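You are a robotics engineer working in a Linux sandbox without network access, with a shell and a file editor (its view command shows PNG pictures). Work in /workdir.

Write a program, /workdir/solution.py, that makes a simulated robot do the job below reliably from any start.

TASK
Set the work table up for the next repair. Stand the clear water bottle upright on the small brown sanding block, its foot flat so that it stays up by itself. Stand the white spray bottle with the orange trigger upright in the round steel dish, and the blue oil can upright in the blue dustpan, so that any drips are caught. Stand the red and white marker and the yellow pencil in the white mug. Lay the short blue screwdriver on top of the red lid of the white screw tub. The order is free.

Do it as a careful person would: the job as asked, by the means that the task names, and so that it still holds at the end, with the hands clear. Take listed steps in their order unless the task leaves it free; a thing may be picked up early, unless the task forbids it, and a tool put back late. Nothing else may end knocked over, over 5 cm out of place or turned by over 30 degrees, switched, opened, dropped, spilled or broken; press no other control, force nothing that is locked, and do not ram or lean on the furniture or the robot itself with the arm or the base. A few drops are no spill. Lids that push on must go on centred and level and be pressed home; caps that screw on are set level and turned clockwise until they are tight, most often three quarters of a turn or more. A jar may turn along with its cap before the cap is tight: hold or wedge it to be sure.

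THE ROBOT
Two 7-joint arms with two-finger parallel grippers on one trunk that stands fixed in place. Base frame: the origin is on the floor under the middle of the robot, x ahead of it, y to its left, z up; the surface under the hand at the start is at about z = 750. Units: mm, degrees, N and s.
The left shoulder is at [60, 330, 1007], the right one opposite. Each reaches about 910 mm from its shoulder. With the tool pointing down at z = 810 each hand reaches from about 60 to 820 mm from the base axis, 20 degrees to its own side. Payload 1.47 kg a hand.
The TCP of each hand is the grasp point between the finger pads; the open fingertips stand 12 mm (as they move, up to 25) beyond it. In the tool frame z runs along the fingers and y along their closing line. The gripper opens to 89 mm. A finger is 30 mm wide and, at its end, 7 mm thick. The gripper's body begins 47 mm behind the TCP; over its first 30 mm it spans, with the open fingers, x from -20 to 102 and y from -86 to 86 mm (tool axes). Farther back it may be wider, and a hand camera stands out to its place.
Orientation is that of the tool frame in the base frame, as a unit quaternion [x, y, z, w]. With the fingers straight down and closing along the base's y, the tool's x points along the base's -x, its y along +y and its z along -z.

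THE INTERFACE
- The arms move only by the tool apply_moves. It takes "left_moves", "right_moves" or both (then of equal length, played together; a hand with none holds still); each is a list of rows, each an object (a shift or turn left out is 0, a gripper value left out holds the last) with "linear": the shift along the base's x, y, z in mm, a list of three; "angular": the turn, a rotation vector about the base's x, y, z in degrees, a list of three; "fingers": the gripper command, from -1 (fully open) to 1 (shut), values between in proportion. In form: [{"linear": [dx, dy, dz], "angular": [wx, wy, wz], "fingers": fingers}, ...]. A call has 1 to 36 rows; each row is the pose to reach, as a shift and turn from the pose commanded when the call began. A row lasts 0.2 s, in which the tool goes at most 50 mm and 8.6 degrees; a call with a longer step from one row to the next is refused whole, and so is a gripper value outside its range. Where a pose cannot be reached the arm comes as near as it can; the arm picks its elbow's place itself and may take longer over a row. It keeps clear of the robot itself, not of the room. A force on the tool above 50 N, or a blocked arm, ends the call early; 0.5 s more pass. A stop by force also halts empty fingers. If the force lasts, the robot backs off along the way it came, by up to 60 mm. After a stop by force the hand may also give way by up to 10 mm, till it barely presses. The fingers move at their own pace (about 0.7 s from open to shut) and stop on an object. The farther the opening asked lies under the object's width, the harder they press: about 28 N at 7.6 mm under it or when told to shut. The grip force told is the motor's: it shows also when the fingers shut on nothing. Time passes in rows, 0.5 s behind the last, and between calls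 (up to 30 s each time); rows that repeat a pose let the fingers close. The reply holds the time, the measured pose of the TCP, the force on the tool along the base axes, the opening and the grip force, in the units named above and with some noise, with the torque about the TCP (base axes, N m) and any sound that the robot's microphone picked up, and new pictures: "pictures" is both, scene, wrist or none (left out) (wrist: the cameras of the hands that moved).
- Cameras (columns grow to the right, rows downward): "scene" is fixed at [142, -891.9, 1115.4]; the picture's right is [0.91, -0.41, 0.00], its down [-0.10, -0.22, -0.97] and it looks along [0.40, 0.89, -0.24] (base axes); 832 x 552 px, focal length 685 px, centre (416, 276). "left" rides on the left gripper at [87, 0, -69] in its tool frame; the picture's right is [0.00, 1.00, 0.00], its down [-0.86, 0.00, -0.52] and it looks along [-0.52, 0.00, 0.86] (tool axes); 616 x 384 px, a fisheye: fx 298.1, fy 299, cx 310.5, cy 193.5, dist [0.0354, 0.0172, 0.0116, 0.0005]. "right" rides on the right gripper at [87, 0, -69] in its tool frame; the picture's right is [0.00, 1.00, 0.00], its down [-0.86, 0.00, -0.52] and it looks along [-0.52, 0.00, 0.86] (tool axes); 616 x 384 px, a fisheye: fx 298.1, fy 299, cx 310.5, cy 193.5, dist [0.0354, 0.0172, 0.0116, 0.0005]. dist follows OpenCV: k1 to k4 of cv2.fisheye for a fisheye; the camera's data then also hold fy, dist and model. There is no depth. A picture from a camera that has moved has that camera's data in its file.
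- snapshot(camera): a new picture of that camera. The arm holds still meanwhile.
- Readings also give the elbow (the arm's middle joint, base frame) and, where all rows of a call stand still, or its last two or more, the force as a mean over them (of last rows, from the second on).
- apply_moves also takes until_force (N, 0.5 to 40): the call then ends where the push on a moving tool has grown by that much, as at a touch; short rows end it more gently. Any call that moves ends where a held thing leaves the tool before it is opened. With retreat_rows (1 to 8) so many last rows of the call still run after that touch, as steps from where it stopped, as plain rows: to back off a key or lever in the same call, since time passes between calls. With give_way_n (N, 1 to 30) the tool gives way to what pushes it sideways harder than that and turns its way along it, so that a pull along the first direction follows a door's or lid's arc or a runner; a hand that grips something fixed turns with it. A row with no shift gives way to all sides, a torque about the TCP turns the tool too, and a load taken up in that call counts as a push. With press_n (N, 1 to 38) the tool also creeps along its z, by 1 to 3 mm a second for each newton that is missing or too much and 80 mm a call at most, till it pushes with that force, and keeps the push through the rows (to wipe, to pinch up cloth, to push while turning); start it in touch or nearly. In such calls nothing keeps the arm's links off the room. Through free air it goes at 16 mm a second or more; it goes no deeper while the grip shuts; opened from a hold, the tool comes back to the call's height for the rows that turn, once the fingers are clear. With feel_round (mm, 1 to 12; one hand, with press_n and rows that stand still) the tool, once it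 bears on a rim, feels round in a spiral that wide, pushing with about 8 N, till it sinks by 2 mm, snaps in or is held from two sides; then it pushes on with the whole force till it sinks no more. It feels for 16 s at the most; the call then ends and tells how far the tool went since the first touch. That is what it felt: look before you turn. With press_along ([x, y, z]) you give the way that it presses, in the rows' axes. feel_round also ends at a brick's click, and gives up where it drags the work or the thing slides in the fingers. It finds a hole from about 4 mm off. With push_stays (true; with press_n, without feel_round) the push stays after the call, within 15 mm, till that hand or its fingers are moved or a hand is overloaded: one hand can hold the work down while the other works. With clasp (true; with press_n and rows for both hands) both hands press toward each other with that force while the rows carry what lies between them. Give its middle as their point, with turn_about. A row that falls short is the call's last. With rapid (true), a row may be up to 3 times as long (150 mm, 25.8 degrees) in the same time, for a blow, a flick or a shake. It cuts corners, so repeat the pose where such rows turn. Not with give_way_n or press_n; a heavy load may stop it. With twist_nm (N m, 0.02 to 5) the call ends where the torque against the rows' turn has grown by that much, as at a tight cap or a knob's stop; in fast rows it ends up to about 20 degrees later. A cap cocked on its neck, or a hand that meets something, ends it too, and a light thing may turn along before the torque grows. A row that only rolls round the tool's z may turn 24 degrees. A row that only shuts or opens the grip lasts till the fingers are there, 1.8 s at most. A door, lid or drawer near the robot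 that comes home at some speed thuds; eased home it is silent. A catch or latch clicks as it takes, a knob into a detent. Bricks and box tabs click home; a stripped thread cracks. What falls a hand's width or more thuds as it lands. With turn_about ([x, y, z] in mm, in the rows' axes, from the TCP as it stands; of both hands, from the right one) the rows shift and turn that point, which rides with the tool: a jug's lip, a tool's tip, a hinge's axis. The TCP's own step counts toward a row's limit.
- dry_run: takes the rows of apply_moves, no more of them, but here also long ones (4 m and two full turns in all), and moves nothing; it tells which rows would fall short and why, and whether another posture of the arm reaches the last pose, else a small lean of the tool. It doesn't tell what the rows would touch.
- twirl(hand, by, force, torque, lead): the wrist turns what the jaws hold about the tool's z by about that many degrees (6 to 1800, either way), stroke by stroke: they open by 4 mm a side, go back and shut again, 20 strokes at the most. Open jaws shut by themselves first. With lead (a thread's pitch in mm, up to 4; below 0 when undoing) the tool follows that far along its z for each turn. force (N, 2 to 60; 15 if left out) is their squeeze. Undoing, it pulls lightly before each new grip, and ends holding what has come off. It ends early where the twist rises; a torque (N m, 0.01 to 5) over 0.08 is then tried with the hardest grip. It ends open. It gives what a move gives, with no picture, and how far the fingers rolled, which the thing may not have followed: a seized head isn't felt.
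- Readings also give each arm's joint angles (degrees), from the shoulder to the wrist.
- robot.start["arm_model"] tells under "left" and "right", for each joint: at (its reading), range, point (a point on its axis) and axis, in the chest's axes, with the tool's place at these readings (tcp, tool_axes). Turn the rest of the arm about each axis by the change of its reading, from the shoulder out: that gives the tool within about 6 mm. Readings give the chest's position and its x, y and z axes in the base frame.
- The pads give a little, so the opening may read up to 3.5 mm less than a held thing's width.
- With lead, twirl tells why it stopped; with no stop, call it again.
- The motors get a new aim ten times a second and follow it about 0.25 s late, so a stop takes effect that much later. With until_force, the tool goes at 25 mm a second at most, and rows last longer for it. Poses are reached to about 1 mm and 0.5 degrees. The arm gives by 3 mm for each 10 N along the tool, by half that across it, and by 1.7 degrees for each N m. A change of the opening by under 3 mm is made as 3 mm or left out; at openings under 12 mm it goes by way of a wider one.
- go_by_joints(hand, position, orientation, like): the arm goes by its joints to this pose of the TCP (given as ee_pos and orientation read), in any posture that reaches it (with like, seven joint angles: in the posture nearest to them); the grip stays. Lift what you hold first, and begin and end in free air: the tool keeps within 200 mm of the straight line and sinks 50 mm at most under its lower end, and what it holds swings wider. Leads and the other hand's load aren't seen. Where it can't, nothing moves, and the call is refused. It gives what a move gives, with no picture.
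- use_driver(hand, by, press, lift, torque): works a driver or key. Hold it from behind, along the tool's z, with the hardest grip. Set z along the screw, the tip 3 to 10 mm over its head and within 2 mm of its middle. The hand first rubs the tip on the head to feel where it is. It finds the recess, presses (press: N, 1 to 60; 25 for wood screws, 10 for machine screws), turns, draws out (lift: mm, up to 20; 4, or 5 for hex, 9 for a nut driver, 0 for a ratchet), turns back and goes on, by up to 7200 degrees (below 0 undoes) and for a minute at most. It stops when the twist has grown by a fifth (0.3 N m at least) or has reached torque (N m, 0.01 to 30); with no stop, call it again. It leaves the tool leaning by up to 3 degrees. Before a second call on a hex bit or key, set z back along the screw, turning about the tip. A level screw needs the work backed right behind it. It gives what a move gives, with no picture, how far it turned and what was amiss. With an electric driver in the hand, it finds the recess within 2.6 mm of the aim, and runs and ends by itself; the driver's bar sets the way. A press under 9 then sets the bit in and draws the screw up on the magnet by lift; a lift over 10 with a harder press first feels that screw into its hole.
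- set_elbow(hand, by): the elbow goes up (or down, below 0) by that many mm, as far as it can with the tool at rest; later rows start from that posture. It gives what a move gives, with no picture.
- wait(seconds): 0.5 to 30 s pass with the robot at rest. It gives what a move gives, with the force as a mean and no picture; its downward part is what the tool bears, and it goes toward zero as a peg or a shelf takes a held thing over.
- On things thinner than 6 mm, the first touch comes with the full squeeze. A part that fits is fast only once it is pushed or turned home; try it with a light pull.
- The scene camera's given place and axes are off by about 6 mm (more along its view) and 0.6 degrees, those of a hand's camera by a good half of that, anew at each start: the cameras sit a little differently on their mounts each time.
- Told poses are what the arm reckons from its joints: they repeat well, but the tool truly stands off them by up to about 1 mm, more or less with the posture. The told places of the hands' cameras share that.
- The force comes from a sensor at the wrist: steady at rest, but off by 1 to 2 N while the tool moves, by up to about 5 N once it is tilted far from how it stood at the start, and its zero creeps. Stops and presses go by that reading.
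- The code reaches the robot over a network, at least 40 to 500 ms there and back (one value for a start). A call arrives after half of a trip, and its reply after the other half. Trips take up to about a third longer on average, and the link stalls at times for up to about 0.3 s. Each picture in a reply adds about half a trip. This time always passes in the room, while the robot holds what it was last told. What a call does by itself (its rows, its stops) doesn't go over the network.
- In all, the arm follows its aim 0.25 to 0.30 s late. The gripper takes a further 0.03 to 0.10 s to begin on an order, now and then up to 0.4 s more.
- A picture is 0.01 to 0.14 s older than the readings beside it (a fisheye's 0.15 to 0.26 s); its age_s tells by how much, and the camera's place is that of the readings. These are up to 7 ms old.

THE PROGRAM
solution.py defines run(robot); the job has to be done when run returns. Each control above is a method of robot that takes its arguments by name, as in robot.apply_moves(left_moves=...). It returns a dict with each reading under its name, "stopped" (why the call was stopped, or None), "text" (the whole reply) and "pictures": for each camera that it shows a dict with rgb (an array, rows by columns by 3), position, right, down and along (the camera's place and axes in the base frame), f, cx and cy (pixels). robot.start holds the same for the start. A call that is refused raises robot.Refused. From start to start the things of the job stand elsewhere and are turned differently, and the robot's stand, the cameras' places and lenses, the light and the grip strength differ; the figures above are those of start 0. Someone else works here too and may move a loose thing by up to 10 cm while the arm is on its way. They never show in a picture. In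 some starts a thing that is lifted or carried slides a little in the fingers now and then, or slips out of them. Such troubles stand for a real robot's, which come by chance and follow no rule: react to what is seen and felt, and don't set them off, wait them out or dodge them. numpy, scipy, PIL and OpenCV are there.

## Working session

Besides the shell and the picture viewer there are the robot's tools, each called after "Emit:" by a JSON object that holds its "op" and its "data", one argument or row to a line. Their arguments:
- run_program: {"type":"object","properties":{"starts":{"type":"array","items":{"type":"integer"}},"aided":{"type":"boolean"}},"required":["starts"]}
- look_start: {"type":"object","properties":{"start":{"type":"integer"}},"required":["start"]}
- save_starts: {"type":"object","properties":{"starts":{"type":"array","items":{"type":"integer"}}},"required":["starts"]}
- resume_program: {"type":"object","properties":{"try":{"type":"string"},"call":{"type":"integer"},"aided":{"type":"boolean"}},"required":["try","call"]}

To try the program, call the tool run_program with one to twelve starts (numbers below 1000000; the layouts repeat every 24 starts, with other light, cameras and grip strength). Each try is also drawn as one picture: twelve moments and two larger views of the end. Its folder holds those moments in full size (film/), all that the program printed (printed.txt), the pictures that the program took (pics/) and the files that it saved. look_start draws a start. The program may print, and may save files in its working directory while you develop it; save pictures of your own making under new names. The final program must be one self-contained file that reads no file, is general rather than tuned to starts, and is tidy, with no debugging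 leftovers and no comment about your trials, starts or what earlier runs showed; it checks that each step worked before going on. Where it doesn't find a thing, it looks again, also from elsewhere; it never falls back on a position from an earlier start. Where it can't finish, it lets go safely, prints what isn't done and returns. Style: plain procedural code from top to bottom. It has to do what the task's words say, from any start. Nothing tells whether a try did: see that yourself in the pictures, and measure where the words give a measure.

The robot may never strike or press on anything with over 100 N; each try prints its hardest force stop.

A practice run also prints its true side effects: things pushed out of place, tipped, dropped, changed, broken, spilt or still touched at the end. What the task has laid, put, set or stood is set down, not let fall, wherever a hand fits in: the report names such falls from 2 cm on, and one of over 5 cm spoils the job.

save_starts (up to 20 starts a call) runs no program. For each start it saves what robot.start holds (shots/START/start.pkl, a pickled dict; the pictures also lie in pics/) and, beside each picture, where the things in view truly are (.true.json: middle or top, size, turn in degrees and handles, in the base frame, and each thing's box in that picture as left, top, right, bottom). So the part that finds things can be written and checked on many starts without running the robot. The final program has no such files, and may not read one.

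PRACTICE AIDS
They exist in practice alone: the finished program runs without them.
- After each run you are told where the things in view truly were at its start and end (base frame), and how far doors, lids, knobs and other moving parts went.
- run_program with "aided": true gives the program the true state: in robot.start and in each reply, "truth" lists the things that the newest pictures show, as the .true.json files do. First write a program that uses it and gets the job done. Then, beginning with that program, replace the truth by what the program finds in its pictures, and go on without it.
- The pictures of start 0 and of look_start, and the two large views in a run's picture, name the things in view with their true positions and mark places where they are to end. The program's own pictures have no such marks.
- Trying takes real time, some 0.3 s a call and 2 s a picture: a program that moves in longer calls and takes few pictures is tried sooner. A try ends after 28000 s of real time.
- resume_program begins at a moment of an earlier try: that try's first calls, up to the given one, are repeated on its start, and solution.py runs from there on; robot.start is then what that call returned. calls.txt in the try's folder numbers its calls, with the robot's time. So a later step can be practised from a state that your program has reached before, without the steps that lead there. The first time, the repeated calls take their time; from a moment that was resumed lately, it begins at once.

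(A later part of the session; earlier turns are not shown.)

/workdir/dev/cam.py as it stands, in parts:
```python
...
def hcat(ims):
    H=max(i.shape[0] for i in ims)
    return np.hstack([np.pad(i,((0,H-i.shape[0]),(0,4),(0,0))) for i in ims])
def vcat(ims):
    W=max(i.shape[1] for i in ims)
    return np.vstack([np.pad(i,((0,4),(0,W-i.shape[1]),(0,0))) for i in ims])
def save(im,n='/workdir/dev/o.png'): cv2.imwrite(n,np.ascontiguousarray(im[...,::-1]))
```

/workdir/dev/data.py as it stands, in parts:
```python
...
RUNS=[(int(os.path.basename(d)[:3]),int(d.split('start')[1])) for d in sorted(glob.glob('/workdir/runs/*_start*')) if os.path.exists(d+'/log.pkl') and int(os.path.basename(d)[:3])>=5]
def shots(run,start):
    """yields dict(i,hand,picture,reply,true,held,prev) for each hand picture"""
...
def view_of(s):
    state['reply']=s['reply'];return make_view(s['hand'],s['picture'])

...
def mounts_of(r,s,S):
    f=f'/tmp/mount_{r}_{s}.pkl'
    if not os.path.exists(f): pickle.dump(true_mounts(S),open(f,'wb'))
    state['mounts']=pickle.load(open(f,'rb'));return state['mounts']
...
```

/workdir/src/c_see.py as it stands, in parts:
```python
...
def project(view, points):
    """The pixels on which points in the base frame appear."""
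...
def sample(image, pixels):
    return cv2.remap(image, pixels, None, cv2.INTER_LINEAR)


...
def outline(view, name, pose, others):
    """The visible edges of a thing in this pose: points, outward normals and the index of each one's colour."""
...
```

View /workdir/dev/o.png

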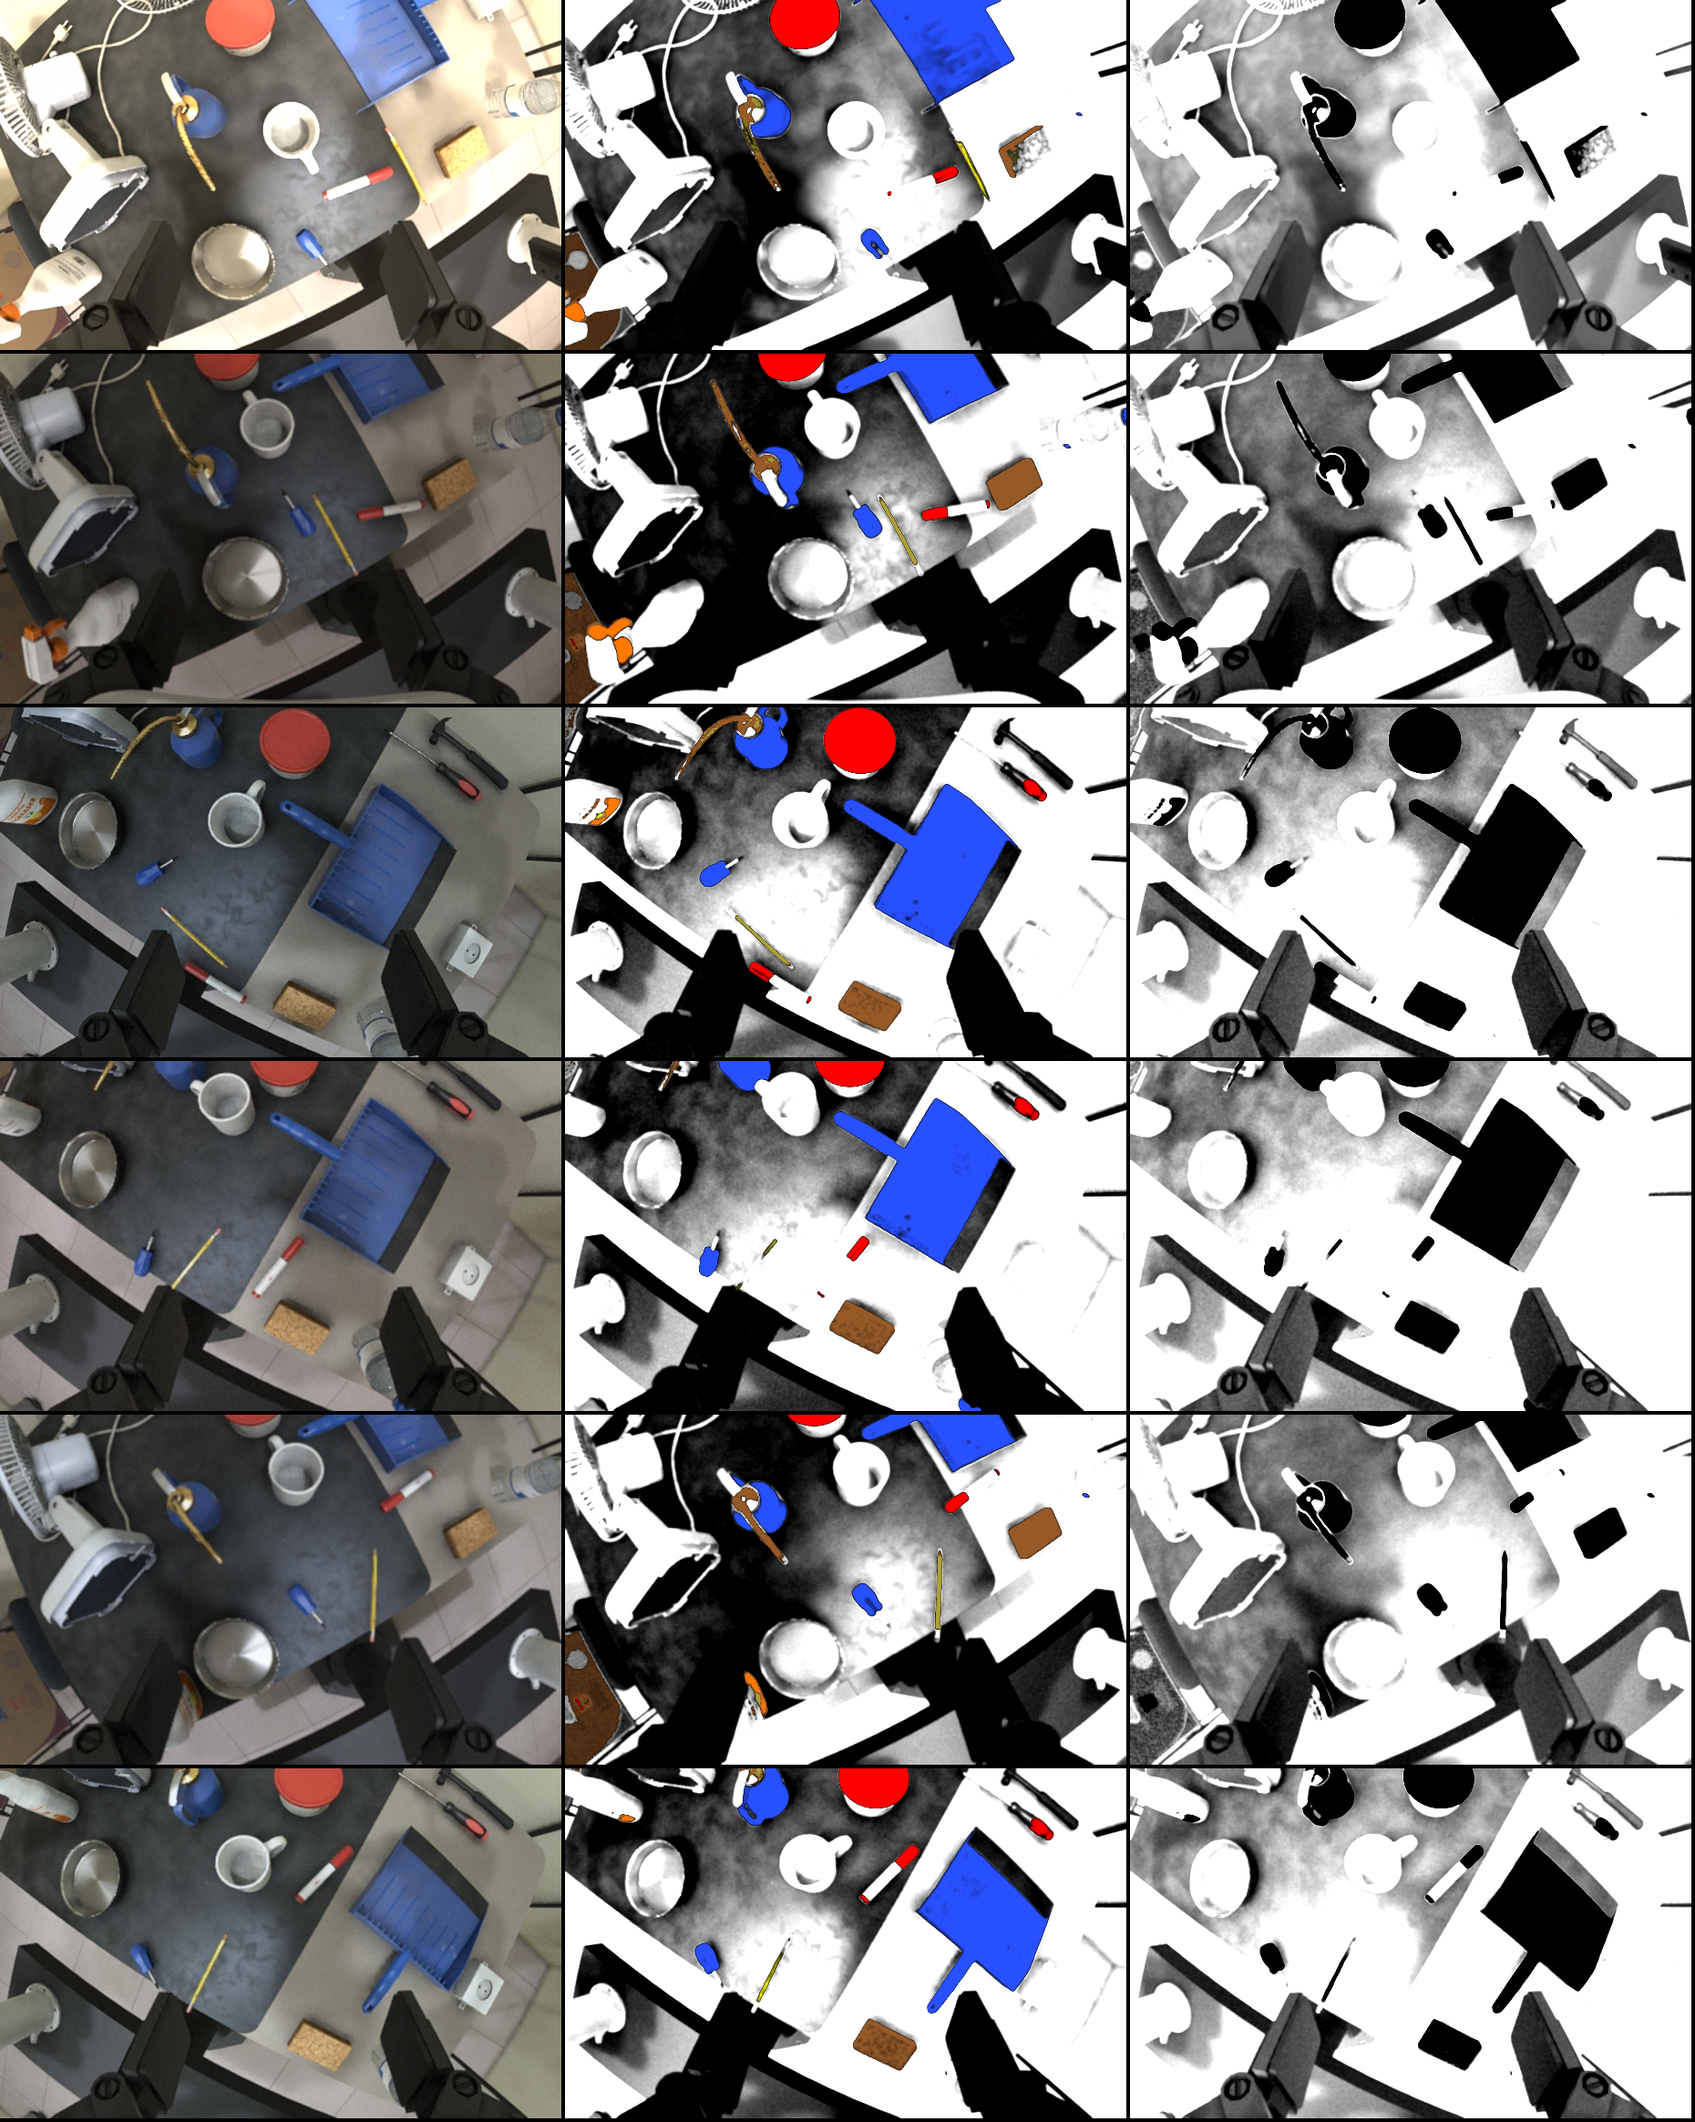

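```bash
cd /workdir/dev; cat > stat.py <<'E'
from data import *
import collections
R=collections.defaultdict(list);O=collections.defaultdict(list)
def hsv(rgb):
    picture = cv2.GaussianBlur(rgb.astype(np.float32), (0, 0), 0.7) + 4
    logs = np.log(picture);tints = logs - logs.mean(-1, keepdims=True)
    greys = (np.abs(tints).max(-1) < 0.2) & (picture.min(-1) > 40) & (picture.max(-1) < 250)
    t=np.exp(np.median(tints[greys], 0))
    H=cv2.cvtColor(picture/t, cv2.COLOR_RGB2HSV);H[...,0]=(H[...,0]+60)%360-60;return H,t
for r,s in RUNS:
    S=shots(r,s);mounts_of(r,s,S)
    for x in S[::2]:
        v=view_of(x);H,t=hsv(v['rgb']);T={k:P for k,P in x['true'].items() if k!='socket'}
        br=np.percentile(H[...,2],97)
        for n in T:
            if n=='fan' or abs(T[n][2,2])<.99 or (x['held'] and x['held'][1]==n): continue
            p,m,c=outline(v,n,T[n],T)
            if len(p)<8: continue
            px=np.linalg.norm(p-v['pose'][:3,3],axis=1)[:,None]/v['f']
            if px.mean()>2.3: continue
            a=sample(H,project(v,(p-m*np.minimum(px*3,3.5 if n in('pencil','can') else 7))[None]))[0];b=sample(H,project(v,(p+m*px*4)[None]))[0]
            for k in np.unique(c):
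                if (c==k).sum()>=5:
                    R[n,COLOURS[k]].append([*np.median(a[c==k],0),np.median(a[c==k,2])/br,np.median(a[c==k,2]/b[c==k,2])]);O[n,COLOURS[k]].append(np.median(b[c==k],0))
q=(1,5,50,95,99)
for k in R:
    a=np.array(R[k]);b=np.array(O[k])
    print('%-22s'%' '.join(k),len(a),'H',np.percentile(a[:,0],q).round(),'S',(100*np.percentile(a[:,1],q)).round(),'V',np.percentile(a[:,2],q).round(),'rel',(100*np.percentile(a[:,3],(1,5,50))).round(),'ratio',np.percentile(a[:,4],(5,25,50)),'outS',(100*np.percentile(b[:,1],(50,95,99))).round())
E
mv stat.py cstat.py; python cstat.py | sed 's/\. / /g; s/  */ /g'; python -c "
from data import *
S=shots(7,14);ims=[cv2.resize(x['picture']['rgb'],None,fx=.5,fy=.5,interpolation=cv2.INTER_AREA) for x in S if x['hand']=='left'][:36]
save(vcat([hcat(ims[k:k+6]) for k in range(0,len(ims),6)]))"
```

```text
marker red 120 H [-4 -2 1 3 4.] S [39 44 57 64 67.] V [ 80 110 152 203 229.] rel [51 56 80.] ratio [1.1 1.4 1.8] outS [ 8 17 20.]
marker white 117 H [ 2 33 204 233 248.] S [ 1 1 5 10 16.] V [ 90 121 202 262 280.] rel [ 58 64 104.] ratio [1.3 1.7 2.1] outS [ 9 19 21.]
mug white 384 H [ 0 21 127 228 236.] S [ 1 1 4 10 12.] V [ 56 76 131 185 223.] rel [31 42 67.] ratio [1.4 1.9 2.4] outS [ 5 11 13.]
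pencil yellow 197 H [45 47 49 57 63.] S [20 40 57 69 71.] V [ 91 131 184 234 250.] rel [43 62 97.] ratio [1.3 2.2 2.7] outS [ 7 17 20.]
can blue 228 H [220 221 223 225 226.] S [33 35 48 57 61.] V [ 48 61 89 140 160.] rel [29 33 46.] ratio [1 1.3 1.6] outS [ 7 16 27.]
can brass 224 H [34 38 40 44 85.] S [13 25 41 48 50.] V [ 64 73 126 177 207.] rel [35 40 63.] ratio [0.7 0.9 1.2] outS [10 45 54.]
can steel 203 H [ 19 42 144 224 227.] S [ 2 3 6 15 35.] V [ 65 83 148 218 264.] rel [39 46 76.] ratio [1 1.2 1.5] outS [15 48 60.]
screwdriver blue 257 H [ 4 218 224 231 242.] S [ 6 41 58 66 67.] V [ 46 61 128 180 220.] rel [27 35 65.] ratio [0.8 1 1.2] outS [20 64 65.]
screwdriver steel 227 H [ -9 2 37 225 232.] S [ 2 3 9 58 59.] V [ 29 50 106 171 214.] rel [14 29 54.] ratio [0.6 0.8 1 ] outS [16 66 68.]
tub red 248 H [ 0 2 5 6 12.] S [ 0 41 62 67 71.] V [ 0 87 149 212 238.] rel [ 0 47 78.] ratio [1 1.3 1.9] outS [ 5 9 12.]
block cork 293 H [25 28 32 34 35.] S [ 4 34 41 51 53.] V [ 37 54 130 202 221.] rel [22 30 66.] ratio [0.5 0.7 1 ] outS [ 5 12 14.]
spray orange 139 H [16 20 24 53 91.] S [ 5 7 37 68 71.] V [ 93 103 167 248 256.] rel [52 57 77.] ratio [0.9 1 1.2] outS [ 6 23 32.]
spray white 172 H [ 23 43 102 226 233.] S [ 2 2 4 11 12.] V [101 110 169 252 267.] rel [56 62 84.] ratio [1 1.3 1.6] outS [ 6 15 26.]
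dish steel 299 H [ 0 30 43 159 230.] S [ 0 3 7 13 16.] V [ 0 72 107 161 185.] rel [ 0 40 56.] ratio [1.1 1.4 1.9] outS [ 8 15 16.]
pan blue 298 H [ 13 26 223 226 228.] S [ 2 6 42 52 54.] V [ 59 70 116 162 193.] rel [34 39 62.] ratio [0.7 0.9 1 ] outS [ 5 10 20.]
bottle blue 95 H [220 221 221 223 223.] S [32 43 54 62 63.] V [ 66 83 136 215 238.] rel [37 44 69.] ratio [0.7 0.9 1 ] outS [ 5 10 12.]/workdir/dev/cstat.py:24: RuntimeWarning: divide by zero encountered in divide
  R[n,COLOURS[k]].append([*np.median(a[c==k],0),np.median(a[c==k,2])/br,np.median(a[c==k,2]/b[c==k,2])]);O[n,COLOURS[k]].append(np.median(b[c==k],0))
```

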